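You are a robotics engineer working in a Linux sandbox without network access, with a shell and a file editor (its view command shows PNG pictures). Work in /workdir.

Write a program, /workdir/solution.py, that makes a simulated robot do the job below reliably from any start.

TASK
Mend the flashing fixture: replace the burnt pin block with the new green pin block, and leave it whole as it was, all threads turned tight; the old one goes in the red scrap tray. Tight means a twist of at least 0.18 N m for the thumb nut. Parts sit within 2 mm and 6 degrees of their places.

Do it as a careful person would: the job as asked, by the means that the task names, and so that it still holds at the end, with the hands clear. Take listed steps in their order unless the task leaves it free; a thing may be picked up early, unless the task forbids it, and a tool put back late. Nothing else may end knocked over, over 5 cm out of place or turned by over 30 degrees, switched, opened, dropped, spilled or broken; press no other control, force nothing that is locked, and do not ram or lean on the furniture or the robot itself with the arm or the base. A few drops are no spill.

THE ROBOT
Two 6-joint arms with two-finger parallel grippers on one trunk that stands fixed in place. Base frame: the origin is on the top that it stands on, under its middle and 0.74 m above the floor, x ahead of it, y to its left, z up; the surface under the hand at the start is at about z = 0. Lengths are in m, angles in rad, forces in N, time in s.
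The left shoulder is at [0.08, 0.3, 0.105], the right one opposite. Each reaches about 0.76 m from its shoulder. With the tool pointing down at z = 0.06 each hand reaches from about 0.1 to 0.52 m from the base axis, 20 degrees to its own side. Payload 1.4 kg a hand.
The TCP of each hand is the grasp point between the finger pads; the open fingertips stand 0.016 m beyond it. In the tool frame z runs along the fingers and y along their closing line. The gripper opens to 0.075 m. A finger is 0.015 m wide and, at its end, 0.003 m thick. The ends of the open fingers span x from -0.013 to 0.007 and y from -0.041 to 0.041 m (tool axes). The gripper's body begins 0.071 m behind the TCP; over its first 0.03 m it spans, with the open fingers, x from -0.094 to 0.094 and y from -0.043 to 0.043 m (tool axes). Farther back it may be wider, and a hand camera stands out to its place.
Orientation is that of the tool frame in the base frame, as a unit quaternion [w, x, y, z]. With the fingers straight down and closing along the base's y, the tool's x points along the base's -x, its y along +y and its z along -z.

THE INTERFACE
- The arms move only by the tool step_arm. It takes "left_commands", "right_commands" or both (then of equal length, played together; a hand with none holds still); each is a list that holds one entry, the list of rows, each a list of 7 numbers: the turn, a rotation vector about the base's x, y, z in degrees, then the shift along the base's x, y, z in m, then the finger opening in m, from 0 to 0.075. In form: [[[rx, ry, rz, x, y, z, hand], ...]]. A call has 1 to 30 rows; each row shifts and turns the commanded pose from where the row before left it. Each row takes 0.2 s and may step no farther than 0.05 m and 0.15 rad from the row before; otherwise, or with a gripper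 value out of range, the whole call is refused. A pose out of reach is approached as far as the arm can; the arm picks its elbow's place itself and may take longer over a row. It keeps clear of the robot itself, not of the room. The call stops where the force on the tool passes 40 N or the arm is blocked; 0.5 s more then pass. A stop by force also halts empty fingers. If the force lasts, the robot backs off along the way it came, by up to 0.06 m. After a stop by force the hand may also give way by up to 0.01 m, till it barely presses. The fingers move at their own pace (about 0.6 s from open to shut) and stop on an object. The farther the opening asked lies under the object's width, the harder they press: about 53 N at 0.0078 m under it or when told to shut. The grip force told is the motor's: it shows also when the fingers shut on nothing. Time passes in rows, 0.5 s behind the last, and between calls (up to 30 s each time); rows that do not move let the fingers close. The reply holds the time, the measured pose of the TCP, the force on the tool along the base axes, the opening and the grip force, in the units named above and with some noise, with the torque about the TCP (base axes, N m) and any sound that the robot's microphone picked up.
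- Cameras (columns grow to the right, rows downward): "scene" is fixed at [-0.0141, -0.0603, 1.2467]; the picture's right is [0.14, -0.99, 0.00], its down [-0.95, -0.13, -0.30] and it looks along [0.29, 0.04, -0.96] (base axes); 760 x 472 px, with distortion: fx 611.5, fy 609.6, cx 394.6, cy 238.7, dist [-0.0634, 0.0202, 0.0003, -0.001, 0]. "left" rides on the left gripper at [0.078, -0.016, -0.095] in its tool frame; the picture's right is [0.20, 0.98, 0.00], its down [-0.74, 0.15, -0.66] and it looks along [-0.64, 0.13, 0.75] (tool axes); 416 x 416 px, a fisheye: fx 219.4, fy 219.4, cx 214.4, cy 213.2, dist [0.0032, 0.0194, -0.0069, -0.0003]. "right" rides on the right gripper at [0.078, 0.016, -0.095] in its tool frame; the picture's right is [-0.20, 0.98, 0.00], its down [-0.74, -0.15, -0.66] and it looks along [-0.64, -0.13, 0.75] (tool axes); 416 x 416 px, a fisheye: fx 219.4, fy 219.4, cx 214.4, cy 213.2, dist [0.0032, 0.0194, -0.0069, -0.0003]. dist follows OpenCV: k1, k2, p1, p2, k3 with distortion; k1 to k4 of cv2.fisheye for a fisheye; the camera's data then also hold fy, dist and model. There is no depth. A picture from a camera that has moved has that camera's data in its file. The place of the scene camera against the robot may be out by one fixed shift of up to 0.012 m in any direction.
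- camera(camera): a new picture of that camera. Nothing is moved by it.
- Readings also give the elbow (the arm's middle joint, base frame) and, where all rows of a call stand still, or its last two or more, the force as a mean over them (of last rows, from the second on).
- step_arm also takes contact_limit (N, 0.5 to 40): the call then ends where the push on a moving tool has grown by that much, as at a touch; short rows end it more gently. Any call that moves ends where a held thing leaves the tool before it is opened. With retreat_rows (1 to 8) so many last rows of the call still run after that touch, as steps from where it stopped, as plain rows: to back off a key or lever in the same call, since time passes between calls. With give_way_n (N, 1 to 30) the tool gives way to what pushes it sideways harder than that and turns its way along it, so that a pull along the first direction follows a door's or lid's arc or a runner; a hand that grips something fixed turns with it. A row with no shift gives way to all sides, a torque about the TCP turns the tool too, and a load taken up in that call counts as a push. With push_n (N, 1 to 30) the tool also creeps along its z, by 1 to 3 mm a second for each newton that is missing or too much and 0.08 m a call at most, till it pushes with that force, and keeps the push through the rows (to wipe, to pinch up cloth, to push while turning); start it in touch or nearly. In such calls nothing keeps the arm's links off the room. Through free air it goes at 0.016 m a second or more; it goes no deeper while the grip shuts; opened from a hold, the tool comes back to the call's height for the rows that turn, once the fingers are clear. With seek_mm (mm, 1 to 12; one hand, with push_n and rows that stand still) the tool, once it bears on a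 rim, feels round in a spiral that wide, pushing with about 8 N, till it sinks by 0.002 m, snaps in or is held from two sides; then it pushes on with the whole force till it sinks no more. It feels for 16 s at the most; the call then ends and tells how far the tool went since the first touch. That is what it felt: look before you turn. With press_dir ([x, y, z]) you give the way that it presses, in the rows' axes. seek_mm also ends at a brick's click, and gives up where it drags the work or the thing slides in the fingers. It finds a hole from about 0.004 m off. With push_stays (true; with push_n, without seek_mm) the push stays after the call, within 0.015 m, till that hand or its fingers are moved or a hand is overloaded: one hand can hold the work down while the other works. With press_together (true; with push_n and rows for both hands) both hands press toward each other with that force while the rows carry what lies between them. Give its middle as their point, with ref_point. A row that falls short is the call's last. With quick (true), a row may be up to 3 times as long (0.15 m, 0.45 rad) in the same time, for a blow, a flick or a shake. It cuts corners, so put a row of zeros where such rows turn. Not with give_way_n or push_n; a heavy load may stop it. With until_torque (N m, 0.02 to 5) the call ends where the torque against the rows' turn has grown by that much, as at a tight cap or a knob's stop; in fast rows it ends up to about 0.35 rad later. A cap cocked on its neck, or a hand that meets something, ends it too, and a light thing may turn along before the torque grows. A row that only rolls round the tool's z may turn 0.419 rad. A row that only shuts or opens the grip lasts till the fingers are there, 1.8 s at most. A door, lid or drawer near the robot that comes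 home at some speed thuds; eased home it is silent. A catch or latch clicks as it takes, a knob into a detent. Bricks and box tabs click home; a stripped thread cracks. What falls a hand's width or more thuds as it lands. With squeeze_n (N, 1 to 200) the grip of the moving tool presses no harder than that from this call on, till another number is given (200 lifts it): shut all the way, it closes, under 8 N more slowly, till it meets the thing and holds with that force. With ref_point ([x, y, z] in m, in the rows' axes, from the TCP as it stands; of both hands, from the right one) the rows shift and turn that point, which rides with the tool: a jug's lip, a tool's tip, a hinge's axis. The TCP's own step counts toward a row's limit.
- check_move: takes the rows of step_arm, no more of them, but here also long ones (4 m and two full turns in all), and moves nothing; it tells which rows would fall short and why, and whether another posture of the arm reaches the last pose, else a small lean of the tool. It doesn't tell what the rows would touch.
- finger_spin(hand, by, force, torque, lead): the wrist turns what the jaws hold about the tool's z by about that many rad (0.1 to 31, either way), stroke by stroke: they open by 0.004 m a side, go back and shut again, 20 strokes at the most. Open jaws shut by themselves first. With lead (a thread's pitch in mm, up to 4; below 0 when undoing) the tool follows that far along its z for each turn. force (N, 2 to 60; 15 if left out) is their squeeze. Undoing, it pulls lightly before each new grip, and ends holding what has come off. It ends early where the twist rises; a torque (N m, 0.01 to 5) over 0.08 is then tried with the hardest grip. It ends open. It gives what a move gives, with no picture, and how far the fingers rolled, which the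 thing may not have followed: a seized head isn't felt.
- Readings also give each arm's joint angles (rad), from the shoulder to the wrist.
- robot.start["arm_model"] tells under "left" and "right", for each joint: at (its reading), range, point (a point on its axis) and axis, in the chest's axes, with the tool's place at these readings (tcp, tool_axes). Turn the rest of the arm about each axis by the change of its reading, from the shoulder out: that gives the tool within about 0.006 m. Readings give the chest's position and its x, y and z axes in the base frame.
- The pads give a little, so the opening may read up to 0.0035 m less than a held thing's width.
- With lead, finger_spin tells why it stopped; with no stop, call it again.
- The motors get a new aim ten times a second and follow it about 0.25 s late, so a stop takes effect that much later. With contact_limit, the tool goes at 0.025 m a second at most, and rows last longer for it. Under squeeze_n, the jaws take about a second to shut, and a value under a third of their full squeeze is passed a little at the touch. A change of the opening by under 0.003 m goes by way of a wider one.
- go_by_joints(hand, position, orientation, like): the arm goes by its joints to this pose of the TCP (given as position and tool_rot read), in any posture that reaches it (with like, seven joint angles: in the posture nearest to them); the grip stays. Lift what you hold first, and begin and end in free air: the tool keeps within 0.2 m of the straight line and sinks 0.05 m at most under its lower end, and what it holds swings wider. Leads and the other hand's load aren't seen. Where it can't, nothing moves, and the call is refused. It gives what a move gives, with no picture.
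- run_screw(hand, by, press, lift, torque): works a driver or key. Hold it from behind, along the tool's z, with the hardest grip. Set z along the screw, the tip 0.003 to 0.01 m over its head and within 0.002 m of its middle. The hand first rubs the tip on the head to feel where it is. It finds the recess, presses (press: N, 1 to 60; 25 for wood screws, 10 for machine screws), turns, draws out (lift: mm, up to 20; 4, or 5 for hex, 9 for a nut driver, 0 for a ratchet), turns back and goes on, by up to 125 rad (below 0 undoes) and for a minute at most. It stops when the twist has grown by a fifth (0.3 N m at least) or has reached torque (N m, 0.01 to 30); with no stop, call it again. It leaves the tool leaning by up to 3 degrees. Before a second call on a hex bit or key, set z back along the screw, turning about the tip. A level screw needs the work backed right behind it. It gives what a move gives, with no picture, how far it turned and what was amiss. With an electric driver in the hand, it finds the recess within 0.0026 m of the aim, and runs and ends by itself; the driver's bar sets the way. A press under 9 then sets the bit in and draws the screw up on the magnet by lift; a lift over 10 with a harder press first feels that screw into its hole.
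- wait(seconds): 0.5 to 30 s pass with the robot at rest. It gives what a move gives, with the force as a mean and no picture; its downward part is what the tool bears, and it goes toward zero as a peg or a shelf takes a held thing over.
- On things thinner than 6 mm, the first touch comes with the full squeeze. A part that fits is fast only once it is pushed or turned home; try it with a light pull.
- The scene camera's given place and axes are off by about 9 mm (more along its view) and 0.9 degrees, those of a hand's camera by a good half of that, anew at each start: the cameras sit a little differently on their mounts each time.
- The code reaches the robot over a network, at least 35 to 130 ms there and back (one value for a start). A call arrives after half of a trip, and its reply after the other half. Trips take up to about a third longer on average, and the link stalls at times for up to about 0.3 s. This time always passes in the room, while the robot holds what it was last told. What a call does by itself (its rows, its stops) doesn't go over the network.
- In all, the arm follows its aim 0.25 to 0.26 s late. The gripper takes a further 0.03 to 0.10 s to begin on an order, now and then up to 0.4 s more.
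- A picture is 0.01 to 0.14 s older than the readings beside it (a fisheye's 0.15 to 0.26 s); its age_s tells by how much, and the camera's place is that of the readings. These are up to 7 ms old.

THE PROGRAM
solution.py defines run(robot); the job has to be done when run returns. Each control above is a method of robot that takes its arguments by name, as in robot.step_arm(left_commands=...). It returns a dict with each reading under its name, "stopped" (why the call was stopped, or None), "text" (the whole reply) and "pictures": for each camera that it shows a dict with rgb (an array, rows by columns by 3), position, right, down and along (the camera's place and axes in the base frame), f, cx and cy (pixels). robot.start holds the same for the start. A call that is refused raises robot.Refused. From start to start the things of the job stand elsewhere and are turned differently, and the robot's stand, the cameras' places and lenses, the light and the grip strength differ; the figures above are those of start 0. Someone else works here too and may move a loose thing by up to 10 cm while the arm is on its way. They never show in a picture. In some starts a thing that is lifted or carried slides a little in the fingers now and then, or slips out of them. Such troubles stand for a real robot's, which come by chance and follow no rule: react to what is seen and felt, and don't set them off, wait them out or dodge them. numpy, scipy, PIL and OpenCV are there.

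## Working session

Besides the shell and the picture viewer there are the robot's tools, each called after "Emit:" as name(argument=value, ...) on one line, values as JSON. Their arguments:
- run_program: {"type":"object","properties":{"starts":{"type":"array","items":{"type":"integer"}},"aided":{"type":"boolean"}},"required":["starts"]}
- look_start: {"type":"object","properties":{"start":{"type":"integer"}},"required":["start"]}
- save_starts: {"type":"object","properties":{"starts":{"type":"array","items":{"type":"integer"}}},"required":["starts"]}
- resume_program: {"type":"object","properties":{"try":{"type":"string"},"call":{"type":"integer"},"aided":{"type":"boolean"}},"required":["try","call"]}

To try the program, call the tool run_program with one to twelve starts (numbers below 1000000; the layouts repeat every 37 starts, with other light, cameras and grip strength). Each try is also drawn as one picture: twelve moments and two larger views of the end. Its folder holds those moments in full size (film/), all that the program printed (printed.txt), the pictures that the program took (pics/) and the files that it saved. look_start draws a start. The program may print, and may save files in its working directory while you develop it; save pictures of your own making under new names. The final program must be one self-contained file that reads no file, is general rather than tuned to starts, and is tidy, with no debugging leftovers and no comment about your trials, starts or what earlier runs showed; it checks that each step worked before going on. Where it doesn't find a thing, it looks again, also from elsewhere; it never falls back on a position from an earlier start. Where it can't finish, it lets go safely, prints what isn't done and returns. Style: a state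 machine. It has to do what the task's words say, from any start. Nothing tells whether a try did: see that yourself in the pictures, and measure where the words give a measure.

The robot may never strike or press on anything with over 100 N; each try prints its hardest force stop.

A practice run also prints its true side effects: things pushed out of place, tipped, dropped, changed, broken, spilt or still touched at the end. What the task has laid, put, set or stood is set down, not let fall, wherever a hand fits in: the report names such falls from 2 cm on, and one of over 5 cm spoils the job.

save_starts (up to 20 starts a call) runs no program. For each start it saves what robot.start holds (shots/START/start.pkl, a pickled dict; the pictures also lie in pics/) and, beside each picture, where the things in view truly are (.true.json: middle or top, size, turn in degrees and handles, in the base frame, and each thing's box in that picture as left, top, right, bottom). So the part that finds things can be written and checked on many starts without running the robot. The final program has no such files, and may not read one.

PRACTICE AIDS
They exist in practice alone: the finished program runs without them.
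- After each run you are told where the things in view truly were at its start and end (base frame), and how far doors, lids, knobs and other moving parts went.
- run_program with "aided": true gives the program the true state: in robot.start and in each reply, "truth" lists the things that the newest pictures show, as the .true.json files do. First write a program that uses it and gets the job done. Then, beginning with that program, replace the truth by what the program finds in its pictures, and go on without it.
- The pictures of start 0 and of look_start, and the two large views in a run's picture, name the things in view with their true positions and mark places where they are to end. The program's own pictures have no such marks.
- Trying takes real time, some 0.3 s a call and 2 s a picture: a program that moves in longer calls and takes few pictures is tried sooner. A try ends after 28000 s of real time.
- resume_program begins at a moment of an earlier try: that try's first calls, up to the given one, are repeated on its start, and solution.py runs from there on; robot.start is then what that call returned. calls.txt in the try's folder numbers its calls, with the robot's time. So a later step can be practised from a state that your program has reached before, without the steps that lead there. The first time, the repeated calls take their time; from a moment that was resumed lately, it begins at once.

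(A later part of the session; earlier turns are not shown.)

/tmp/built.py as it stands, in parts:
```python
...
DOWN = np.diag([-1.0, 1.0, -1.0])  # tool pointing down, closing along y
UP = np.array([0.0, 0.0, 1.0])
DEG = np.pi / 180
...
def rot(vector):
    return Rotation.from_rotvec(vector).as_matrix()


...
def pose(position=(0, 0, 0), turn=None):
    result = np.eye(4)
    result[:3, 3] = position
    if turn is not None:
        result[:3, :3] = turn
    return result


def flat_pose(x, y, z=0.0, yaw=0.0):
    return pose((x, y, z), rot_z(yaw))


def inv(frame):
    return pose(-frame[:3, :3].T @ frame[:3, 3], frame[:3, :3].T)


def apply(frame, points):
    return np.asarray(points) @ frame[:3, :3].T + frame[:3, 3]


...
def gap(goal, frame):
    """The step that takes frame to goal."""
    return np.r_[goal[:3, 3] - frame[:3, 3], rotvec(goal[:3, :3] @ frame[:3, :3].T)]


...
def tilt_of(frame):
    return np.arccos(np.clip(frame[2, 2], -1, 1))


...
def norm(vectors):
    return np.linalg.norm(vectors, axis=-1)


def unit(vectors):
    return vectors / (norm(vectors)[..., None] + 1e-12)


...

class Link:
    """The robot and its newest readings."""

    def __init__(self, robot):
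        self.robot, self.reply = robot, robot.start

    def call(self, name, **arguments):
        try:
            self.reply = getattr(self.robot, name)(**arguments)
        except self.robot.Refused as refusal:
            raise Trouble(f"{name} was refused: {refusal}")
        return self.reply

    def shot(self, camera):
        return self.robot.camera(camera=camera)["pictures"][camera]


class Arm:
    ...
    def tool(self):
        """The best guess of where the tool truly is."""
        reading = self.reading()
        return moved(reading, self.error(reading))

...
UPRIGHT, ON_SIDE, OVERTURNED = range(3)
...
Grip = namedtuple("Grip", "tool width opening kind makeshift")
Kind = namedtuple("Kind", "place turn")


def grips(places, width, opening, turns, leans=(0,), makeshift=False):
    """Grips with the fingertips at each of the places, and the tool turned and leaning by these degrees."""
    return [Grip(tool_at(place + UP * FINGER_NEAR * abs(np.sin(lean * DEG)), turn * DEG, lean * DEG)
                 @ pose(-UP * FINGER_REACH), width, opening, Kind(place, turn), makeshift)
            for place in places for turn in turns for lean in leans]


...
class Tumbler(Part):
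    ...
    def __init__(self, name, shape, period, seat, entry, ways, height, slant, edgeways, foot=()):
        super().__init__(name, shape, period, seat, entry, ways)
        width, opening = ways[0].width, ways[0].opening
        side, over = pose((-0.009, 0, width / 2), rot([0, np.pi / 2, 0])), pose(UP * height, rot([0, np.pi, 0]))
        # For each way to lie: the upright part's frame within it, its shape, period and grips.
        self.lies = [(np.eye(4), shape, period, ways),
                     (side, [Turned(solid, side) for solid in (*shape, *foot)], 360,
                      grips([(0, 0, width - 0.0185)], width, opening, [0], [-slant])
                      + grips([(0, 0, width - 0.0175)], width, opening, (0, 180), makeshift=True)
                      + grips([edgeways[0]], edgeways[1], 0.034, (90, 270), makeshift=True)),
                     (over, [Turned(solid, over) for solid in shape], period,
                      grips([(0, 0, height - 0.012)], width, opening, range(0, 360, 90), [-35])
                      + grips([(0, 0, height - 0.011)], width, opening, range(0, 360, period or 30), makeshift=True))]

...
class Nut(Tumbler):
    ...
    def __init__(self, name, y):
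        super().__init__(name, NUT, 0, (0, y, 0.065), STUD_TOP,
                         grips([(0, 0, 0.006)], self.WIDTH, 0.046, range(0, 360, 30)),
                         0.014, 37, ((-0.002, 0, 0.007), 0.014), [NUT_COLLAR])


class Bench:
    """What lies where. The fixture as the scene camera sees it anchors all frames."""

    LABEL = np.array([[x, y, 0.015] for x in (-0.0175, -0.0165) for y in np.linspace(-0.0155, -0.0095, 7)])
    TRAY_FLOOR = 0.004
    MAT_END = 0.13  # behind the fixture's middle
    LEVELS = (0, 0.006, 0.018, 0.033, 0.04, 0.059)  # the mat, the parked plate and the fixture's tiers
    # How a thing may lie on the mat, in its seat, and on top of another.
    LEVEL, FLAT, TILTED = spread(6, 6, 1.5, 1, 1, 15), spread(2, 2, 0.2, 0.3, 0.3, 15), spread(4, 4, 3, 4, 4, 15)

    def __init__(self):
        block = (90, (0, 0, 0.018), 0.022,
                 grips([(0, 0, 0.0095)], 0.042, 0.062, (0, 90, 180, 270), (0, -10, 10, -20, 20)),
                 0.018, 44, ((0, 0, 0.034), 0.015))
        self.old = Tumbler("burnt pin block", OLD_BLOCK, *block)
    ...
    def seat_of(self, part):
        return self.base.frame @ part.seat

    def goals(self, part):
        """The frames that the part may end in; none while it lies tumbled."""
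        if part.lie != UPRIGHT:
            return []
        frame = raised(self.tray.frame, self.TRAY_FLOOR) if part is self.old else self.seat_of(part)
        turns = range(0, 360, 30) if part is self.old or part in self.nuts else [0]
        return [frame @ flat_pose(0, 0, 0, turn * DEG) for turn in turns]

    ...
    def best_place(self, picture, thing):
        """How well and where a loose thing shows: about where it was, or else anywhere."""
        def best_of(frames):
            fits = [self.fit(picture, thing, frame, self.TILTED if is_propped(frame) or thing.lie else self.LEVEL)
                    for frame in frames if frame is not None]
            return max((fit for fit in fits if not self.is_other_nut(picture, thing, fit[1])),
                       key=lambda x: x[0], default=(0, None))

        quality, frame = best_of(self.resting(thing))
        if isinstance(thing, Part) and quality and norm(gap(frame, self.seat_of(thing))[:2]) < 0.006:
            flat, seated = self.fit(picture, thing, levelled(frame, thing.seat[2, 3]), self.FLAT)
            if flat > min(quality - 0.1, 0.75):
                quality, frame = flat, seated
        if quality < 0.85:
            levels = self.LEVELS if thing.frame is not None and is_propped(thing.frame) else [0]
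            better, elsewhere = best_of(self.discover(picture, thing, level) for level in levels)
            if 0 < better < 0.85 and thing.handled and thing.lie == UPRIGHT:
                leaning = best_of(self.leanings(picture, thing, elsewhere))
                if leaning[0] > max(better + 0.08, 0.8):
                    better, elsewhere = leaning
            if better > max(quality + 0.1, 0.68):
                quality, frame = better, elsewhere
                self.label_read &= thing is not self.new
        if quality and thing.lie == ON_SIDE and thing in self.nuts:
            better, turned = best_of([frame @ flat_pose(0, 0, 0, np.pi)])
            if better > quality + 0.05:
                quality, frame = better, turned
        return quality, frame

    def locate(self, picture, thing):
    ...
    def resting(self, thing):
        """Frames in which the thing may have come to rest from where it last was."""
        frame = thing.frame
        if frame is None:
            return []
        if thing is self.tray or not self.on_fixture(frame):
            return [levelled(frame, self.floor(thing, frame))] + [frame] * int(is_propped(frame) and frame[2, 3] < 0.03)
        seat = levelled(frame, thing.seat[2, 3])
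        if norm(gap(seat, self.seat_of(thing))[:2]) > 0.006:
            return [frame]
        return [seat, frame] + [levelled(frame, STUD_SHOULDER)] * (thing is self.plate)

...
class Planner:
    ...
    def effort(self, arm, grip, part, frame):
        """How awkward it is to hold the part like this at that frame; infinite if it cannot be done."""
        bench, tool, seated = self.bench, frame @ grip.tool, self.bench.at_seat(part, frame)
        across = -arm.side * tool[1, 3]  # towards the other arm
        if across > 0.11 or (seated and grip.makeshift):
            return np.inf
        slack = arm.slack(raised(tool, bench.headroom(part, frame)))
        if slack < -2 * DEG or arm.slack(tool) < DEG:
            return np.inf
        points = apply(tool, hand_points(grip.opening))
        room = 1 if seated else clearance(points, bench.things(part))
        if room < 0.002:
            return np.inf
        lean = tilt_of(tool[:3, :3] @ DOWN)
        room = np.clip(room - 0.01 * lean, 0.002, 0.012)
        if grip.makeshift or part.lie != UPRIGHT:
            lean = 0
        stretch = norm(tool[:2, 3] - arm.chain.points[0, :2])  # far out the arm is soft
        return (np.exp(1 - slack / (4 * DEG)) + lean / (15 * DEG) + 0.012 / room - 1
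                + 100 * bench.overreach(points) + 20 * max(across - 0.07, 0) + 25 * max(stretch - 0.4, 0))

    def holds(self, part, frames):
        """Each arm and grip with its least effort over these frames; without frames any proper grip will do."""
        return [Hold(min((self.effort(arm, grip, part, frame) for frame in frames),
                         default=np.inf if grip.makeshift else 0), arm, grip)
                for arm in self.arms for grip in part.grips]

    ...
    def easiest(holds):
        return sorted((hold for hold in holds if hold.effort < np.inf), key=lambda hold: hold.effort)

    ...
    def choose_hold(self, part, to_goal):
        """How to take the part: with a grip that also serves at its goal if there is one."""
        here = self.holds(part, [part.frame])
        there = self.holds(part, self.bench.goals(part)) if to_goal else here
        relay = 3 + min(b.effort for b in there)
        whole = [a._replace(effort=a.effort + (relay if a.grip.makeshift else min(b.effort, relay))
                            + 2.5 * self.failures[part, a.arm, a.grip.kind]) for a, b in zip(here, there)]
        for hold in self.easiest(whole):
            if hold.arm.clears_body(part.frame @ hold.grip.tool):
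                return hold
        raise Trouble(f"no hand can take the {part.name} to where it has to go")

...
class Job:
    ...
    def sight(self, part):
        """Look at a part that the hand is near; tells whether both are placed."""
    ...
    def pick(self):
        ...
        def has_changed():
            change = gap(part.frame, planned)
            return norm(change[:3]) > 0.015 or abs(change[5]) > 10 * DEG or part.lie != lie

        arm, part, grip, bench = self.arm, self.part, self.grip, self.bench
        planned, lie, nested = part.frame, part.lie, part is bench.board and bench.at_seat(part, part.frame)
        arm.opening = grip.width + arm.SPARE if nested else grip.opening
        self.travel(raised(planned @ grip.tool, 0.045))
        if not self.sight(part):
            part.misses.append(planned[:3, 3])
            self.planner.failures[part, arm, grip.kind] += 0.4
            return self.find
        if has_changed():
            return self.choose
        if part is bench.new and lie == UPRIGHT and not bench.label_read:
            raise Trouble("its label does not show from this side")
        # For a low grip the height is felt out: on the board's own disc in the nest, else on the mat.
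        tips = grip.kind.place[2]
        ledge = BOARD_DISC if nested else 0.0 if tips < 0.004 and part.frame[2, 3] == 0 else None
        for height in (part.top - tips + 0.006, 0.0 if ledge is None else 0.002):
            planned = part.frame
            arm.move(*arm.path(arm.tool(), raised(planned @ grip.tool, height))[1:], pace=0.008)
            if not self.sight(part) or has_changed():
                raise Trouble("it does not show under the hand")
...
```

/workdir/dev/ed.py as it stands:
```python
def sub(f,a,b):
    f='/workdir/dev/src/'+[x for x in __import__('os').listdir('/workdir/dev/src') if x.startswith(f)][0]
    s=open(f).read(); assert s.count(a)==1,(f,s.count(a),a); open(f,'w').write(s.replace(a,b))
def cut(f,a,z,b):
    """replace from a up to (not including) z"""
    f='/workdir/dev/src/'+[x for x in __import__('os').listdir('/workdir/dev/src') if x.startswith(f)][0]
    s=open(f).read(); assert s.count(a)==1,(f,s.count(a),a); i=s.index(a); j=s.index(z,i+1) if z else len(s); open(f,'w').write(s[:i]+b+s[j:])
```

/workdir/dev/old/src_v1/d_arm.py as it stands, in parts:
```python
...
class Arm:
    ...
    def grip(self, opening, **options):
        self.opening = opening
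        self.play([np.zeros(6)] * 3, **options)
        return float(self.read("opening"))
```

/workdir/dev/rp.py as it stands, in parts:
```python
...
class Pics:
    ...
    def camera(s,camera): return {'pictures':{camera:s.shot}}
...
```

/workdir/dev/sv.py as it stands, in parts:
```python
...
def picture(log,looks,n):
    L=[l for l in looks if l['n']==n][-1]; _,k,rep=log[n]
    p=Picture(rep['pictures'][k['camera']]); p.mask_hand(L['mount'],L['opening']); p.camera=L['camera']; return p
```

```bash
cd /workdir && cat dev/nutdrop.py && for s in 152 157 155; do echo == $s; tail -n 28 runs/055_start$s/trace.txt | cut -c1-190; done
```

```text
"""Practice only: drops one part over the fixture again and again, and recovers it."""
from lib import *
import devrun
def go(job,r):
    b=job.bench; C=devrun.CFG; rng=np.random.default_rng(int(r.start['pictures']['scene']['f']*100)+C.get('seed',0))
    part=b.nuts[int(rng.integers(2))] if C['part']=='nut' else getattr(b,C['part'])
    N=lambda:len(r.log)-1
    def run(state,until):
        while state and not until(state):
            n=N(); name=state.__name__; t=time.time(); r.dump((job,name,n),f'st/{n:04d}_{name}.pkl'); state=job.advance(state)
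            if name not in('choose','deliver'): print(f"[{n}] {name} {job.arm.hand[0]} {job.part.name} lie{job.part.lie} {job.link.reply.get('time_s',0):.0f}s/{time.time()-t:.0f}s",devrun.tstr(r,job.part.name),flush=True)
            if job.troubles[job.part]>=7 or max(job.visits.values())>=16: return None
        return state
    held=lambda s:s==job.deliver and job.arm.load is part and part.lie==0 and not job.arm.grip.makeshift
    if C['part']=='nut': Bench.due=lambda _:[part]
    state=run(job.choose,held); out=[]; t0=time.time()
    Bench.due=lambda _:[part]; ch=Planner.choose_hold; Planner.choose_hold=lambda p,x,g:ch(p,x,True)
    for k in range(C['count']):
        if not state or time.time()-t0>C.get('secs',900): break
        a=job.arm; job.troubles.clear(); job.visits.clear(); part.tried=[]
        goal=job.planner.choose_goal(a,a.present_grip(),part)
        if goal is None or part is b.old: goal=b.seat_of(part)
        try:
            if k: job.travel(raised(goal,part.entry+.008-goal[2,3])@inv(a.hold))
            spot=job.planner.choose_spot(a,a.present_grip(),part); way=rng.uniform(0,2*np.pi); t=a.tool()
            to=raised(spot,.035)@inv(a.hold) if rng.random()<.4 else moved(t,np.r_[.06*np.cos(way),.06*np.sin(way),0,0,0,0])
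            steps=a.steps([a.reading_for(x) for x in job.planner.route(a,to)],.02)+[np.zeros(6)]*3
            j=int(rng.integers(1,min(len(steps)-2,4))); rows=a.rows(steps[:j+2])
            for row in rows[a.hand+'_commands'][0][j:]: row[6]=min(a.grip.width+.008,.075)
            a.link.call('step_arm',**rows); a.aim=a.reading(); a.play([np.zeros(6)]*5); a.play([np.zeros(6)]*5)
        except Trouble as e: print('    setup:',e)
        if a.load: continue
        job.link.shot('scene'); n=N(); where=devrun.tstr(r,part.name); print(f'    [{n}] DROP',where)
        state=run(job.recover,held)
        out.append(f"{'ok' if state else 'FAIL'}{job.troubles[part]}/{N()-n}")
        print('    RESULT',out[-1],where)
    print('drops',*out)
== 152
[258] check l left thumb nut lie1 518s/3s [350.0, -4.0, 72.0] y123.0 t0 [350.0, -116.0, 66.0] y-90.0 t0
pick, left thumb nut: it does not show under the hand
[260] pick l left thumb nut lie1 533s/21s [350.0, -4.0, 72.0] y123.0 t0 [350.0, -116.0, 66.0] y-90.0 t0
[268] recover l left thumb nut lie1 539s/5s [350.0, -4.0, 72.0] y123.0 t0 [350.0, -116.0, 66.0] y-90.0 t0
[270] check l left thumb nut lie1 539s/4s [350.0, -4.0, 72.0] y123.0 t0 [350.0, -116.0, 66.0] y-90.0 t0
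pick, left thumb nut: it does not show under the hand
[272] pick l left thumb nut lie1 560s/27s [350.0, -4.0, 72.0] y123.0 t0 [350.0, -116.0, 66.0] y-90.0 t0
[282] recover l left thumb nut lie1 566s/5s [350.0, -4.0, 72.0] y123.0 t0 [350.0, -116.0, 66.0] y-90.0 t0
[284] check l left thumb nut lie1 566s/4s [350.0, -4.0, 72.0] y123.0 t0 [350.0, -116.0, 66.0] y-90.0 t0
pick, left thumb nut: it does not show under the hand
[286] pick l left thumb nut lie1 587s/25s [350.0, -4.0, 72.0] y123.0 t0 [350.0, -116.0, 66.0] y-90.0 t0
[296] recover l left thumb nut lie1 592s/5s [350.0, -4.0, 72.0] y123.0 t0 [350.0, -116.0, 66.0] y-90.0 t0
[298] check l left thumb nut lie1 592s/3s [350.0, -4.0, 72.0] y123.0 t0 [350.0, -116.0, 66.0] y-90.0 t0
[300] pick l left thumb nut lie1 617s/29s [350.0, -4.0, 72.0] y123.0 t0 [350.0, -116.0, 66.0] y-90.0 t0
grasp, left thumb nut: the fingers have missed it
[313] grasp l left thumb nut lie1 622s/7s [350.0, -4.0, 72.0] y124.0 t0 [350.0, -116.0, 66.0] y-90.0 t0
[315] recover l left thumb nut lie1 624s/3s [350.0, -4.0, 72.0] y124.0 t0 [350.0, -116.0, 66.0] y-90.0 t0
[317] check l left thumb nut lie1 624s/3s [350.0, -4.0, 72.0] y124.0 t0 [350.0, -116.0, 66.0] y-90.0 t0
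[319] pick l left thumb nut lie1 653s/37s [350.0, -4.0, 72.0] y124.0 t0 [350.0, -116.0, 66.0] y-90.0 t0
grasp, left thumb nut: the fingers have missed it
[333] grasp l left thumb nut lie1 657s/7s [350.0, -4.0, 72.0] y124.0 t0 [350.0, -116.0, 66.0] y-89.0 t0
[335] recover l left thumb nut lie1 660s/2s [350.0, -4.0, 72.0] y124.0 t0 [350.0, -116.0, 66.0] y-89.0 t0
[337] check l left thumb nut lie1 660s/4s [350.0, -4.0, 72.0] y124.0 t0 [350.0, -116.0, 66.0] y-89.0 t0
[339] pick l left thumb nut lie1 689s/34s [350.0, -4.0, 72.0] y124.0 t0 [350.0, -116.0, 66.0] y-89.0 t0
grasp, left thumb nut: the fingers have missed it
[353] grasp l left thumb nut lie1 694s/7s [350.0, -4.0, 72.0] y124.0 t0 [350.0, -116.0, 66.0] y-89.0 t0
    RESULT FAIL7/116 [350.0, -4.0, 72.0] y123.0 t0 [350.0, -116.0, 66.0] y-90.0 t0
drops ok0/97 ok1/30 ok0/20 FAIL7/116
== 157
    setup: it slipped out of the fingers
    [160] DROP [425.0, 89.0, 7.0] y-134.0 t0 [350.0, -16.0, 66.0] y-90.0 t0
[160] recover l left thumb nut lie0 341s/3s [425.0, 89.0, 7.0] y-134.0 t0 [350.0, -16.0, 66.0] y-90.0 t0
[162] check l left thumb nut lie0 341s/2s [425.0, 89.0, 7.0] y-134.0 t0 [350.0, -16.0, 66.0] y-90.0 t0
[164] pick l left thumb nut lie0 363s/23s [425.0, 89.0, 7.0] y-134.0 t0 [350.0, -16.0, 66.0] y-90.0 t0
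[175] grasp l left thumb nut lie0 367s/7s [426.0, 88.0, 14.0] y-133.0 t0 [350.0, -16.0, 66.0] y-90.0 t0
    RESULT ok0/18 [425.0, 89.0, 7.0] y-134.0 t0 [350.0, -16.0, 66.0] y-90.0 t0
    setup: it slipped out of the fingers
    [182] DROP [352.0, 78.0, 72.0] y6.0 t90 [350.0, -16.0, 66.0] y-90.0 t0
[182] recover l left thumb nut lie0 382s/3s [352.0, 78.0, 72.0] y6.0 t90 [350.0, -16.0, 66.0] y-90.0 t0
[184] check l left thumb nut lie1 382s/3s [352.0, 78.0, 72.0] y6.0 t90 [350.0, -16.0, 66.0] y-90.0 t0
[186] pick l left thumb nut lie1 388s/8s [352.0, 78.0, 72.0] y6.0 t90 [350.0, -16.0, 66.0] y-90.0 t0
[189] pick l left thumb nut lie1 398s/10s [352.0, 78.0, 72.0] y6.0 t90 [350.0, -16.0, 66.0] y-90.0 t0
[193] pick l left thumb nut lie1 408s/11s [352.0, 78.0, 72.0] y6.0 t90 [350.0, -16.0, 66.0] y-90.0 t0
[197] pick l left thumb nut lie1 417s/10s [352.0, 78.0, 72.0] y6.0 t90 [350.0, -16.0, 66.0] y-90.0 t0
[201] pick l left thumb nut lie1 426s/11s [352.0, 78.0, 72.0] y6.0 t90 [350.0, -16.0, 66.0] y-90.0 t0
[205] pick l left thumb nut lie1 436s/11s [352.0, 78.0, 72.0] y6.0 t90 [350.0, -16.0, 66.0] y-90.0 t0
[209] pick l left thumb nut lie1 446s/10s [352.0, 78.0, 72.0] y6.0 t90 [350.0, -16.0, 66.0] y-90.0 t0
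[213] pick l left thumb nut lie1 455s/12s [352.0, 78.0, 72.0] y6.0 t90 [350.0, -16.0, 66.0] y-90.0 t0
[217] pick l left thumb nut lie1 464s/11s [352.0, 78.0, 72.0] y6.0 t90 [350.0, -16.0, 66.0] y-90.0 t0
[221] pick l left thumb nut lie1 474s/10s [352.0, 78.0, 72.0] y6.0 t90 [350.0, -16.0, 66.0] y-90.0 t0
[225] pick l left thumb nut lie1 484s/12s [352.0, 78.0, 72.0] y6.0 t90 [350.0, -16.0, 66.0] y-90.0 t0
[229] pick l left thumb nut lie1 494s/10s [352.0, 78.0, 72.0] y6.0 t90 [350.0, -16.0, 66.0] y-90.0 t0
[233] pick l left thumb nut lie1 502s/10s [352.0, 78.0, 72.0] y6.0 t90 [350.0, -16.0, 66.0] y-90.0 t0
[237] pick l left thumb nut lie1 512s/10s [352.0, 78.0, 72.0] y6.0 t90 [350.0, -16.0, 66.0] y-90.0 t0
[241] pick l left thumb nut lie1 520s/9s [352.0, 78.0, 72.0] y6.0 t90 [350.0, -16.0, 66.0] y-90.0 t0
    RESULT FAIL0/63 [352.0, 78.0, 72.0] y6.0 t90 [350.0, -16.0, 66.0] y-90.0 t0
drops ok0/17 ok1/40 ok0/20 ok0/18 FAIL0/63
== 155
pick, left thumb nut: the right arm did not get through: stopped in row 12 (right hand): the arm was blocked (forearm on something outside); the commanded pose is now the measured one
[146] pick r left thumb nut lie1 324s/3s [448.0, -466.0, 13.0] y-76.0 t90
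[147] recover r left thumb nut lie1 325s/2s [448.0, -466.0, 13.0] y-76.0 t90
[148] check r left thumb nut lie1 325s/2s [448.0, -466.0, 13.0] y-76.0 t90
pick, left thumb nut: the right arm did not get through: stopped in row 4 (right hand): the arm was blocked (forearm on something outside); the commanded pose is now the measured one
[150] pick r left thumb nut lie1 327s/2s [448.0, -466.0, 13.0] y-76.0 t90
[151] recover r left thumb nut lie1 328s/1s [448.0, -466.0, 13.0] y-76.0 t90
[152] check r left thumb nut lie1 328s/1s [448.0, -466.0, 13.0] y-76.0 t90
pick, left thumb nut: the right arm did not get through: stopped in row 7 (right hand): the arm was blocked; the commanded pose is now the measured one
[154] pick r left thumb nut lie1 331s/3s [448.0, -466.0, 13.0] y-76.0 t90
[155] recover r left thumb nut lie1 332s/1s [448.0, -466.0, 13.0] y-76.0 t90
[156] check r left thumb nut lie1 332s/2s [448.0, -466.0, 13.0] y-76.0 t90
pick, left thumb nut: the right arm did not get through: stopped in row 4 (right hand): the arm was blocked; the commanded pose is now the measured one
[158] pick r left thumb nut lie1 335s/2s [448.0, -466.0, 13.0] y-76.0 t90
[159] recover r left thumb nut lie1 336s/1s [448.0, -466.0, 13.0] y-76.0 t90
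[160] check r left thumb nut lie1 336s/2s [448.0, -466.0, 13.0] y-76.0 t90
pick, left thumb nut: the right arm did not get through: stopped in row 7 (right hand): the arm was blocked (forearm on something outside); the commanded pose is now the measured one
[162] pick r left thumb nut lie1 339s/3s [448.0, -466.0, 13.0] y-76.0 t90
[163] recover r left thumb nut lie1 340s/1s [448.0, -466.0, 13.0] y-76.0 t90
[164] check r left thumb nut lie1 340s/2s [448.0, -466.0, 13.0] y-76.0 t90
pick, left thumb nut: the right arm did not get through: stopped in row 5 (right hand): the arm was blocked; the commanded pose is now the measured one
[166] pick r left thumb nut lie1 342s/2s [448.0, -466.0, 13.0] y-76.0 t90
[167] recover r left thumb nut lie1 344s/2s [448.0, -466.0, 13.0] y-76.0 t90
[168] check r left thumb nut lie1 344s/2s [448.0, -466.0, 13.0] y-76.0 t90
pick, left thumb nut: the right arm did not get through: stopped in row 5 (right hand): the arm was blocked; the commanded pose is now the measured one
[170] pick r left thumb nut lie1 347s/2s [448.0, -466.0, 13.0] y-76.0 t90
    RESULT FAIL7/62 [448.0, -466.0, 13.0] y-76.0 t90 [300.0, -66.0, 66.0] y-90.0 t0
drops ok0/18 FAIL7/62
```

```bash
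cd /workdir && cat dev/devrun.py dev/ed.py | head -150
```

```text
"""Development runner: traces the states, logs all calls, dumps the state at each transition."""
import sys,os,pickle,time,json,traceback
sys.path.insert(0,'/workdir/dev')
import numpy as np
import lib
from lib import *
from harness import Logged
CFG=json.load(open('/workdir/dev/cfg.json')) if os.path.exists('/workdir/dev/cfg.json') else {}
def tstr(r,name):
    if 'nut' in name: name='thumb nut'
    t=r.truth(name) or []
    return ' '.join(f"{(np.array(x['centre'])*1000).round(1).tolist()} y{x['yaw']} t{x['tilt']}" for x in t)
def hooks(r,N):
    V=CFG.get('verbose')
    r.looks=[]
    tb=Arm.take_bearings
    def take(self,p,parts,others=(),least=.55):
        cam=p.camera; f=tb(self,p,parts,others,least)
        r.looks.append(dict(n=N(),hand=self.hand,before=cam,camera=p.camera,mount=self.mount,opening=float(self.read('opening')),parts=parts,others=others,quality=f.quality,count=f.count,step=f.step,pixels=getattr(f,'pixels',None),met=getattr(f,'met',None),hold=self.hold if self.load else None,load=self.load and self.load.name,tool=self.tool(),doubt=self.tool_doubt()))
        return f
    Arm.take_bearings=take
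    lo=Arm.lower
    def lower(self,tool,expected,**k):
        x=lo(self,tool,expected,**k); print(f'    [{N()}] lower {x} z-expected {(self.tool()[2,3]-expected)*1000:.1f} xy {gap(self.tool(),tool)[:2]*1000}'); return x
    Arm.lower=lower
    nh=Job.nut_height
    def nut_height(self,nut):
        h=nh(self,nut); r.nh.append(f'{h*1000:.1f}/{nut.frame[2,3]*1000:.1f}'); return h
    Job.nut_height=nut_height; r.nh=[]
    ss=Bench.shows_seated
    def shows_seated(self,pictures,part):
        x=ss(self,pictures,part); o=[]
        for picture in pictures:
            q,f=self.fit(picture,part,self.seat_of(part),self.FLAT); off=gap(f,self.seat_of(part)); o.append(f'{off[:2]*1000} {off[5]/DEG:.1f} q{q:.2f}')
        print(f'    [{N()}] seat off',*o,x); return x
    Bench.shows_seated=shows_seated
def drops(r,N):
    """Practice only: lets loads go at random moments of their travel."""
    rng=np.random.default_rng([CFG.get('seed',0),int(abs(r.start['left_position'][0])*1e6),int(abs(r.start['right_position'][1])*1e6),int(r.start['pictures']['scene']['f']*10)])
    tv=Job.travel; seen=set()
    def travel(self,goal):
        a=self.arm
        if a.load:
            key=(a.load.name,self.visits['grasp',a.load],self.visits['unscrew',a.load])
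            new=key not in seen; seen.add(key)
            if new and rng.random()<CFG['drops'].get(a.load.name.split()[-1],0) and self.troubles[a.load]<4:
                steps=a.steps([a.reading_for(t) for t in self.planner.route(a,goal)],.025)+[np.zeros(6)]*2
                k=int(rng.integers(1,len(steps)-1)); first=max(0,k-26)
                if first: a.play(steps[:first])
                rows=a.rows(steps[first:k+2]); R=rows[a.hand+'_commands'][0]
                for row in R[k-first:]: row[6]=min(a.grip.width+.008,.075)
                a.link.call('step_arm',**rows); print(f'    [{N()}] DROP {a.load.name} row {k}/{len(steps)}')
                a.aim=a.reading(); a.play([np.zeros(6)]*5); a.play([np.zeros(6)]*5)
        return tv(self,goal)
    Job.travel=travel
def go(robot):
    out=sys.stdout; sys.stdout=open('trace.txt','w',buffering=1)
    try: go2(robot)
    except Exception: traceback.print_exc(file=sys.stdout); raise
    finally:
        sys.stdout.close(); sys.stdout=out
        print(*[l[:90] for l in open('trace.txt') if not l.startswith(('[',' ')) and not (CFG.get('drops') and 'slipped' in l)][-4:],sep='')
def go2(robot):
    r=Logged(robot); n0=0; hooks(r,lambda:n0+len(r.log)-1)
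    if CFG.get('drops'): drops(r,lambda:n0+len(r.log)-1)
    os.makedirs('st',exist_ok=True)
    try:
        if CFG.get('resume'):
            job,name,n0=r.load(CFG['resume']); name=CFG.get('state') or name; state=getattr(job,name)
            if CFG.get('exec'): exec(CFG['exec'])
        elif CFG.get('graft'):
            now=r.start; r.start=pickle.load(open(CFG['graft'],'rb')); job=Job(r); job.link.reply=robot.wait(seconds=.5)
            for a in job.arms: a.trim(); a.opening=min(.075,float(a.read('opening')))
            for a in job.arms: job.arm=a; job.travel(a.home)
            job.begin(); job.survey(); job.allot(); nut=job.part=eval(CFG['lost'])
            nut.seated=nut.tight=False; nut.handled=True; nut.frame=raised(nut.frame,.02); state=job.find
            Bench.due=lambda b:[nut]; ch=Planner.choose_hold; Planner.choose_hold=lambda p,part,g:ch(p,part,True)
        else:
            job=Job(r); state=job.begin
        while state:
            n=n0+len(r.log)-1; t=time.time(); name=state.__name__
            r.dump((job,name,n),f'st/{n:04d}_{name}.pkl')
            state=job.advance(state)
            p=job.part
            if name not in('choose','deliver'):
                print(f"[{n}] {name} {job.arm.hand[0]} {p.name if p else ''} {job.link.reply.get('time_s',0):.0f}s/{time.time()-t:.0f}s",tstr(r,p.name) if p else '',flush=True)
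            if r.nh: print('    nut',*r.nh); r.nh.clear()
            if CFG.get('exp') and name=='allot': __import__(CFG['exp']).go(job,r); break
            if CFG.get('stop') and eval(CFG['stop']): break
    finally:
        r.save(); pickle.dump(r.looks,open('looks.pkl','wb'))
def sub(f,a,b):
    f='/workdir/dev/src/'+[x for x in __import__('os').listdir('/workdir/dev/src') if x.startswith(f)][0]
    s=open(f).read(); assert s.count(a)==1,(f,s.count(a),a); open(f,'w').write(s.replace(a,b))
def cut(f,a,z,b):
    """replace from a up to (not including) z"""
    f='/workdir/dev/src/'+[x for x in __import__('os').listdir('/workdir/dev/src') if x.startswith(f)][0]
    s=open(f).read(); assert s.count(a)==1,(f,s.count(a),a); i=s.index(a); j=s.index(z,i+1) if z else len(s); open(f,'w').write(s[:i]+b+s[j:])
```

```bash
cd /workdir && grep -n -A4 "DROP \[350.0, -4.0" runs/055_start152/trace.txt | cut -c1-150; grep -B6 "DROP \[350.0, -4.0" runs/055_start152/trace.txt | cut -c1-150; ls runs/055_start152/st | tail -42 | head -12; cat dev/t28.py dev/t29.py dev/t30.py
```

```text
43:    [239] DROP [350.0, -4.0, 72.0] y123.0 t0 [350.0, -116.0, 66.0] y-90.0 t0
44-[239] recover l left thumb nut lie0 490s/3s [350.0, -4.0, 72.0] y123.0 t0 [350.0, -116.0, 66.0] y-90.0 t0
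45-[241] check l left thumb nut lie1 490s/4s [350.0, -4.0, 72.0] y123.0 t0 [350.0, -116.0, 66.0] y-90.0 t0
46-[243] pick l left thumb nut lie1 496s/4s [350.0, -4.0, 72.0] y123.0 t0 [350.0, -116.0, 66.0] y-90.0 t0
47-pick, left thumb nut: it does not show under the hand
[215] recover r left thumb nut lie0 446s/3s [310.0, 53.0, 7.0] y103.0 t0 [350.0, -116.0, 66.0] y-90.0 t0
[217] check r left thumb nut lie0 446s/2s [310.0, 53.0, 7.0] y103.0 t0 [350.0, -116.0, 66.0] y-90.0 t0
[221] pick l left thumb nut lie0 475s/23s [310.0, 53.0, 7.0] y103.0 t0 [350.0, -116.0, 66.0] y-90.0 t0
[232] grasp l left thumb nut lie0 479s/6s [312.0, 53.0, 15.0] y105.0 t1 [350.0, -116.0, 66.0] y-90.0 t0
    RESULT ok0/20 [310.0, 53.0, 7.0] y103.0 t0 [350.0, -116.0, 66.0] y-90.0 t0
    setup: it slipped out of the fingers
    [239] DROP [350.0, -4.0, 72.0] y123.0 t0 [350.0, -116.0, 66.0] y-90.0 t0
0192_check.pkl
0193_choose.pkl
0195_pick.pkl
0208_grasp.pkl
0215_recover.pkl
0217_check.pkl
0218_choose.pkl
0221_pick.pkl
0232_grasp.pkl
0239_recover.pkl
0241_check.pkl
0242_choose.pkl
"""t28.py RUN STATE PARTIDX LAST : locate with the state's own bench, verbose"""
from lib import *
from harness import *
run,state,part,z=sys.argv[1:5]
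log=load_log('../runs/'+run)
class R: start=log[0][2]; Refused=Exception
from t27 import pics
ims=[]
for k,p in pics(run,log,int(state[:4]),int(z)):
    job,_,n=Logged(R).load(f'../runs/{run}/st/{state}.pkl'); b=job.bench; t=eval('b.'+part)
    print('from',t.frame[:3,3]*1000,t.lie,'base',b.base.frame[:3,3]*1000)
    of=Bench.fit
    def fit(self,picture,thing,frame,prior):
        q,f=of(self,picture,thing,frame,prior); print('   fit lie',thing.lie,frame[:3,3]*1000,'->',f[:3,3]*1000,f'q {q:.2f} tilt {tilt_of(f)/DEG:.0f} yaw {yaw_of(f)/DEG:.0f}'); return q,f
    Bench.fit=fit
    ok=b.locate(p,t); Bench.fit=of
    print(k,ok,t.lie,t.frame[:3,3]*1000)
    im=p.rgb.copy()
    if ok:
        for q in p.where(apply(t.frame,t.points)): cv2.circle(im,tuple(np.round(q).astype(int).tolist()),0,(255,0,255),-1)
    ims.append(im)
sheet(ims[:8],min(4,len(ims)))
"""t29.py RUN PART : the part's believed pose at each state, and crops of the pictures taken on it"""
from lib import *
from harness import *
from t27 import pics
import glob
run,part=sys.argv[1:3]; a,z=map(int,sys.argv[3:5]); log=load_log('../runs/'+run)
class R: start=log[0][2]; Refused=Exception
S=[]
for f in sorted(glob.glob(f'../runs/{run}/st/*.pkl')):
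    job,name,n=Logged(R).load(f); t=eval('job.bench.'+part)
    if t.frame is None or not a<=n<=z: continue
    S.append((n,t)); g=job.grip
    if name in('pick','grasp'): print(n,name,t.lie,t.frame[:3,3]*1000,f'yaw {yaw_of(t.frame)/DEG:.0f}','grip',g.kind.turn,g.makeshift,f'{g.width*1000:.0f}')
ims=[]
for k,p in pics(run,log,a,z):
    t=[t for n,t in S if n>=k]; t=t[0] if t else S[-1][1]
    q=np.round(p.where(apply(t.frame,t.points).mean(0)[None])[0]).astype(int).clip(0,415); sc=2.2
    im=cv2.resize(np.pad(p.rgb,((50,50),(50,50),(0,0)))[q[1]+5:q[1]+95,q[0]+5:q[0]+95],None,fx=sc,fy=sc,interpolation=cv2.INTER_CUBIC)
    for x in p.where(outline(p.camera[:3,3],[(t.shape,t.frame)])[0]): cv2.circle(im,tuple(np.round((x-q+45.5)*sc-.5).astype(int).tolist()),0,(0,255,255),-1)
    cv2.putText(im,str(k),(3,14),0,.5,(255,255,0),1); ims.append(im)
sheet(ims[:32],8)
from lib import *
from harness import *
from t27 import pics
run,state,part=sys.argv[1:4]; a,z=map(int,sys.argv[4:6]); log=load_log('../runs/'+run)
class R: start=log[0][2]; Refused=Exception
job,_,n=Logged(R).load(f'../runs/{run}/st/{state}.pkl'); b=job.bench; t=eval('b.'+part)
for k,p in pics(run,log,a,z):
    t0=time.time(); q=b.best_place(p,t)[0]; t1=time.time()-t0; ok=b.locate(p,t); print(k,ok,t.lie,t.frame[:3,3]*1000,f'yaw {yaw_of(t.frame)/DEG:.0f} q{q:.2f} {t1:.1f}s')
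```

```bash
cd /workdir/dev && python3 t28.py 055_start152 0241_check "nuts[0]" 242 2>&1 | tail -30
```

```text
from [359.25  20.52  85.26] 0 base [378.63 -54.18   0.  ]
   fit lie 0 [359.25  20.52  85.26] -> [358.98  21.56  85.49] q 0.13 tilt 0 yaw 43
   fit lie 1 [359.25  20.52  85.26] -> [360.05  20.6   85.41] q 0.07 tilt 1 yaw 44
   fit lie 1 [406.3  28.3   6. ] -> [405.59  27.65   5.65] q 0.59 tilt 0 yaw -93
   fit lie 1 [390.78  10.    40.  ] -> [391.56  10.23  40.29] q 0.75 tilt 1 yaw -154
   fit lie 1 [391.56  10.23  40.29] -> [391.43  10.22  40.29] q 0.68 tilt 1 yaw 28
242 True 1 [391.56  10.23  40.29]
```

View /workdir/v/a.png

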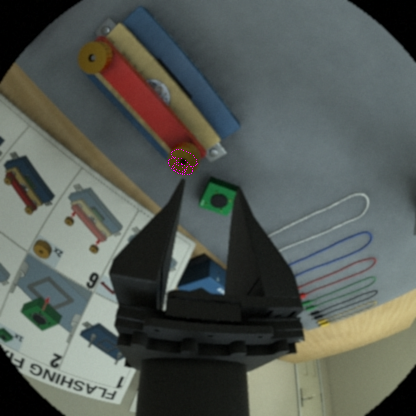

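```bash
cd /workdir/dev && python3 t29.py 055_start157 "nuts[0]" 182 210 2>&1 | tail -30
```

```text
186 pick 1 [345.08  85.    59.25] yaw -87 grip 0 True 26
189 pick 1 [345.24  84.5   58.99] yaw 93 grip 0 False 26
193 pick 1 [345.33  84.48  59.04] yaw -86 grip 0 True 26
197 pick 1 [345.5   84.6   58.95] yaw 94 grip 0 False 26
201 pick 1 [345.38  84.8   58.85] yaw -86 grip 0 True 26
205 pick 1 [345.5   84.51  59.22] yaw 95 grip 0 False 26
209 pick 1 [345.26  84.64  58.82] yaw -86 grip 0 True 26
```

View /workdir/v/a.png

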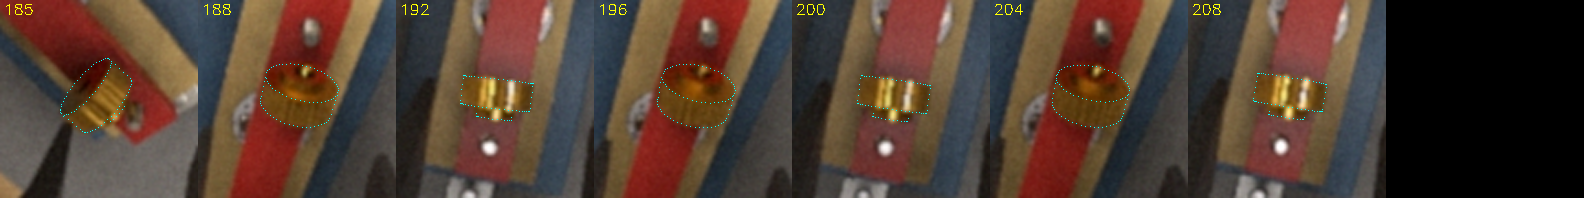

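```bash
cd /workdir && ls runs/055_start155/pics | grep scene; ls runs/055_start155/film | head -20; python3 - <<'E'
import cv2,glob,numpy as np
f=sorted(glob.glob('runs/055_start155/pics/*scene.png'))[-1]; a=cv2.imread(f)
g=sorted(glob.glob('runs/055_start155/film/*.png')+glob.glob('runs/055_start155/film/*.jpg'))[-1]; b=cv2.imread(g); print(f,g,b.shape)
b=cv2.resize(b,(int(b.shape[1]*a.shape[0]/b.shape[0]),a.shape[0])); cv2.imwrite('v/a.png',np.hstack([a,b]))
E
```

```text
000_scene.json
000_scene.png
001_scene.json
001_scene.png
113_scene.json
113_scene.png
138_scene.json
138_scene.png
00_0s.png
01_23s.png
02_46s.png
03_70s.png
04_87s.png
05_115s.png
06_138s.png
07_175s.png
08_198s.png
09_242s.png
10_290s.png
11_347s.png
runs/055_start155/pics/138_scene.png runs/055_start155/film/11_347s.png (400, 640, 3)
```

View /workdir/v/a.png

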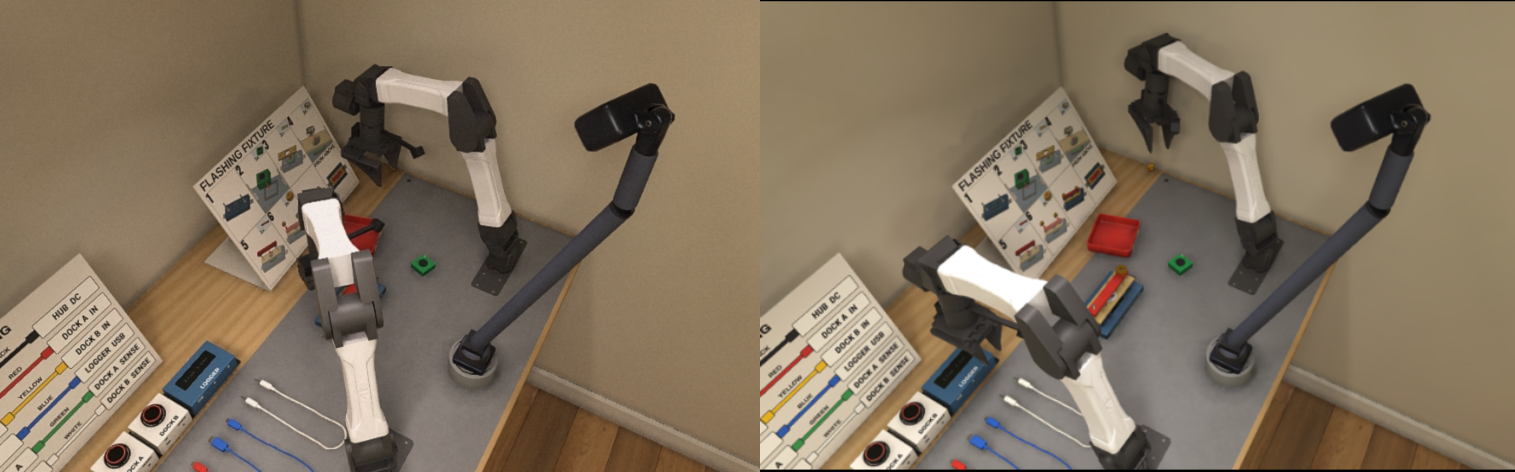

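```bash
cd /workdir/dev && cp -r src src_bak11 && python3 - <<'E'
from ed import *
sub('e_',"""        side, over = pose((-0.009, 0, width / 2), rot([0, np.pi / 2, 0])), pose(UP * height, rot([0, np.pi, 0]))
""","""        side, over = pose((-0.009, 0, width / 2), rot([0, np.pi / 2, 0])), pose(UP * height, rot([0, np.pi, 0]))
""")
sub('e_',"""                      + grips([(0, 0, width - 0.0175)], width, opening, (0, 180), makeshift=True)
                      + grips([edgeways[0]], edgeways[1], 0.034, (90, 270), makeshift=True)),""",
"""                      + grips([(0, 0, width - 0.0175)], width, opening, (0, 180), FAR_LEANS, True)
                      + grips([edgeways[0]], edgeways[1], 0.034, (90, 270), FAR_LEANS, True)),""")
sub('e_',"""Kind = namedtuple("Kind", "place turn")
""","""Kind = namedtuple("Kind", "place turn")
FAR_LEANS = (0, -15, 15, -30, 30)  # the hand reaches farther when it leans
""")
sub('e_',"""                         grips([(0, 0, 0.006)], self.WIDTH, 0.046, range(0, 360, 30)),
""","""                         grips([(0, 0, 0.006)], self.WIDTH, 0.046, range(0, 360, 30))
                         + grips([(0, 0, 0.008)], self.WIDTH, 0.038, range(0, 360, 30), FAR_LEANS, True),
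""")
sub('e_',"""        if norm(gap(seat, self.seat_of(thing))[:2]) > 0.006:
            return [frame]
""","""        if norm(gap(seat, self.seat_of(thing))[:2]) > 0.006:
            return [frame] + [self.seat_of(thing)] * (thing.lie == UPRIGHT)
""")
sub('e_',"""        if quality and thing.lie == ON_SIDE and thing in self.nuts:
            better, turned = best_of([frame @ flat_pose(0, 0, 0, np.pi)])
            if better > quality + 0.05:
                quality, frame = better, turned
""","""        if quality and thing.lie == ON_SIDE and thing in self.nuts:
            in_profile = abs(unit(apply(inv(frame), picture.camera[:3, 3]))[0]) < 0.4  # so its collar shows
            better, turned = best_of([frame @ flat_pose(0, 0, 0, np.pi)] * int(in_profile))
            if better > quality + 0.05:
                quality, frame = better, turned
""")
sub('e_',"""    MAT_END = 0.13  # behind the fixture's middle
""","""    MAT_END, WALL = 0.13, -0.44  # behind and to the right of the fixture's middle
""")
sub('f_',"""        if room < 0.002:
""","""        if room < 0.002 or points[:, 1].min() < bench.base.frame[1, 3] + bench.WALL:
""")
sub('f_',"""        lean = tilt_of(tool[:3, :3] @ DOWN)
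""","""        lean = lean_of(tool)
""")
cut('f_',"""        here = self.holds(part, [part.frame])
        there""","""        for hold in self.easiest(whole):""","""        here = self.holds(part, [part.frame])
        there = self.holds(part, self.bench.goals(part)) if to_goal else here
        relay, whole = 3 + min(b.effort for b in there), []
        for a, b in zip(here, there):
            onward = relay + lean_of(a.grip.tool) / (15 * DEG) if a.grip.makeshift else min(b.effort, relay)
            whole.append(a._replace(effort=a.effort + onward + 2.5 * self.failures[part, a.arm, a.grip.kind]))
""")
sub('d_',"""class Link:
""","""def lean_of(tool):
    return tilt_of(tool[:3, :3] @ DOWN)


class Link:
""")
sub('g_',"""        if not self.sight(part):
            part.misses.append(planned[:3, 3])
            self.planner.failures[part, arm, grip.kind] += 0.4
            return self.find
        if has_changed():
            return self.choose
""","""        if not self.sight(part):
            part.misses.append(planned[:3, 3])
            self.planner.failures[part, arm, grip.kind] += 0.4
            return self.find
        if has_changed():
            self.planner.failures[part, arm, grip.kind] += 0.4 * (part.lie != UPRIGHT)
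            return self.choose
""")
E
for s in 148 159 162; do grep -n "DROP\|RESULT" ../runs/055_start$s/trace.txt | tail -2; tail -n 8 ../runs/055_start$s/trace.txt | head -3 | cut -c1-130; done; cat lib.py | head -30
```

```text
14:    [117] DROP [498.0, -11.0, 7.0] y-64.0 t0 [350.0, -66.0, 66.0] y-90.0 t0
36:    RESULT FAIL7/15 [498.0, -11.0, 7.0] y-64.0 t0 [350.0, -66.0, 66.0] y-90.0 t0
[128] recover l left thumb nut lie0 275s/3s [498.0, -11.0, 7.0] y-64.0 t0 [350.0, -66.0, 66.0] y-90.0 t0
[129] check l left thumb nut lie0 275s/2s [498.0, -11.0, 7.0] y-64.0 t0 [350.0, -66.0, 66.0] y-90.0 t0
choose, left thumb nut: no hand can take the left thumb nut to where it has to go
17:    [125] DROP [517.0, 7.0, 13.0] y125.0 t90 [350.0, -16.0, 66.0] y-90.0 t0
39:    RESULT FAIL7/15 [517.0, 7.0, 13.0] y125.0 t90 [350.0, -16.0, 66.0] y-90.0 t0
[136] recover l left thumb nut lie0 276s/2s [517.0, 7.0, 13.0] y125.0 t90 [350.0, -16.0, 66.0] y-90.0 t0
[137] check l left thumb nut lie0 276s/2s [517.0, 7.0, 13.0] y125.0 t90 [350.0, -16.0, 66.0] y-90.0 t0
choose, left thumb nut: no hand can take the left thumb nut to where it has to go
24:    [120] DROP [327.0, 136.0, 7.0] y129.0 t180 [300.0, -16.0, 66.0] y-90.0 t0
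46:    RESULT FAIL7/15 [327.0, 136.0, 7.0] y129.0 t180 [300.0, -16.0, 66.0] y-90.0 t0
[131] recover l left thumb nut lie0 286s/4s [327.0, 136.0, 7.0] y129.0 t180 [300.0, -16.0, 66.0] y-90.0 t0
[132] check l left thumb nut lie0 286s/2s [327.0, 136.0, 7.0] y129.0 t180 [300.0, -16.0, 66.0] y-90.0 t0
choose, left thumb nut: no hand can take the left thumb nut to where it has to go
import glob,pickle,sys,time,json
from PIL import Image
SRC=''.join(open(f).read() for f in sorted(glob.glob('/workdir/dev/src/*.py')))
open('/tmp/built.py','w').write(SRC)
exec(compile(SRC,'/tmp/built.py','exec'))
np.set_printoptions(precision=2,suppress=True,linewidth=200)
def draw(pic,fits,S=2):
    im=cv2.resize(pic.rgb,None,fx=S,fy=S,interpolation=cv2.INTER_CUBIC)
    for f in fits:
        if hasattr(f,'pixels'):
            for p,g in zip(f.pixels,f.met): cv2.circle(im,tuple(np.round((p+.5)*S-.5).astype(int).tolist()),1,(0,255,0) if g else (255,0,255),-1)
    return im
def truths(i):
    d={}
    for c in('scene','left','right'):
        for x in json.load(open(f'/workdir/shots/{i}/pics/000_{c}.true.json'))['things']:
            if 'centre' in x: d[x['name']]=x
    return d
def topview(pic,frame,half,z,res=.0001):
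    """base +x up, base +y left"""
    t=np.arange(half,-half,-res); g=np.stack(np.meshgrid(t,t,[z],indexing='ij'),-1)[:,:,0]
    px=pic.where(apply(frame,g)).astype(np.float32)
    im=cv2.remap(pic.rgb,px[...,0],px[...,1],cv2.INTER_CUBIC)
    return im
def grid(im,half,step=.005):
    im=im.copy(); n=len(im)
    for v in np.arange(-20,21)*step:
        k=int(round((half-v)/(2*half)*n))
        if 0<=k<n: im[k,::6]=im[::6,k]=(255,0,0) if abs(v)<1e-9 else (0,255,255)
    return im
```

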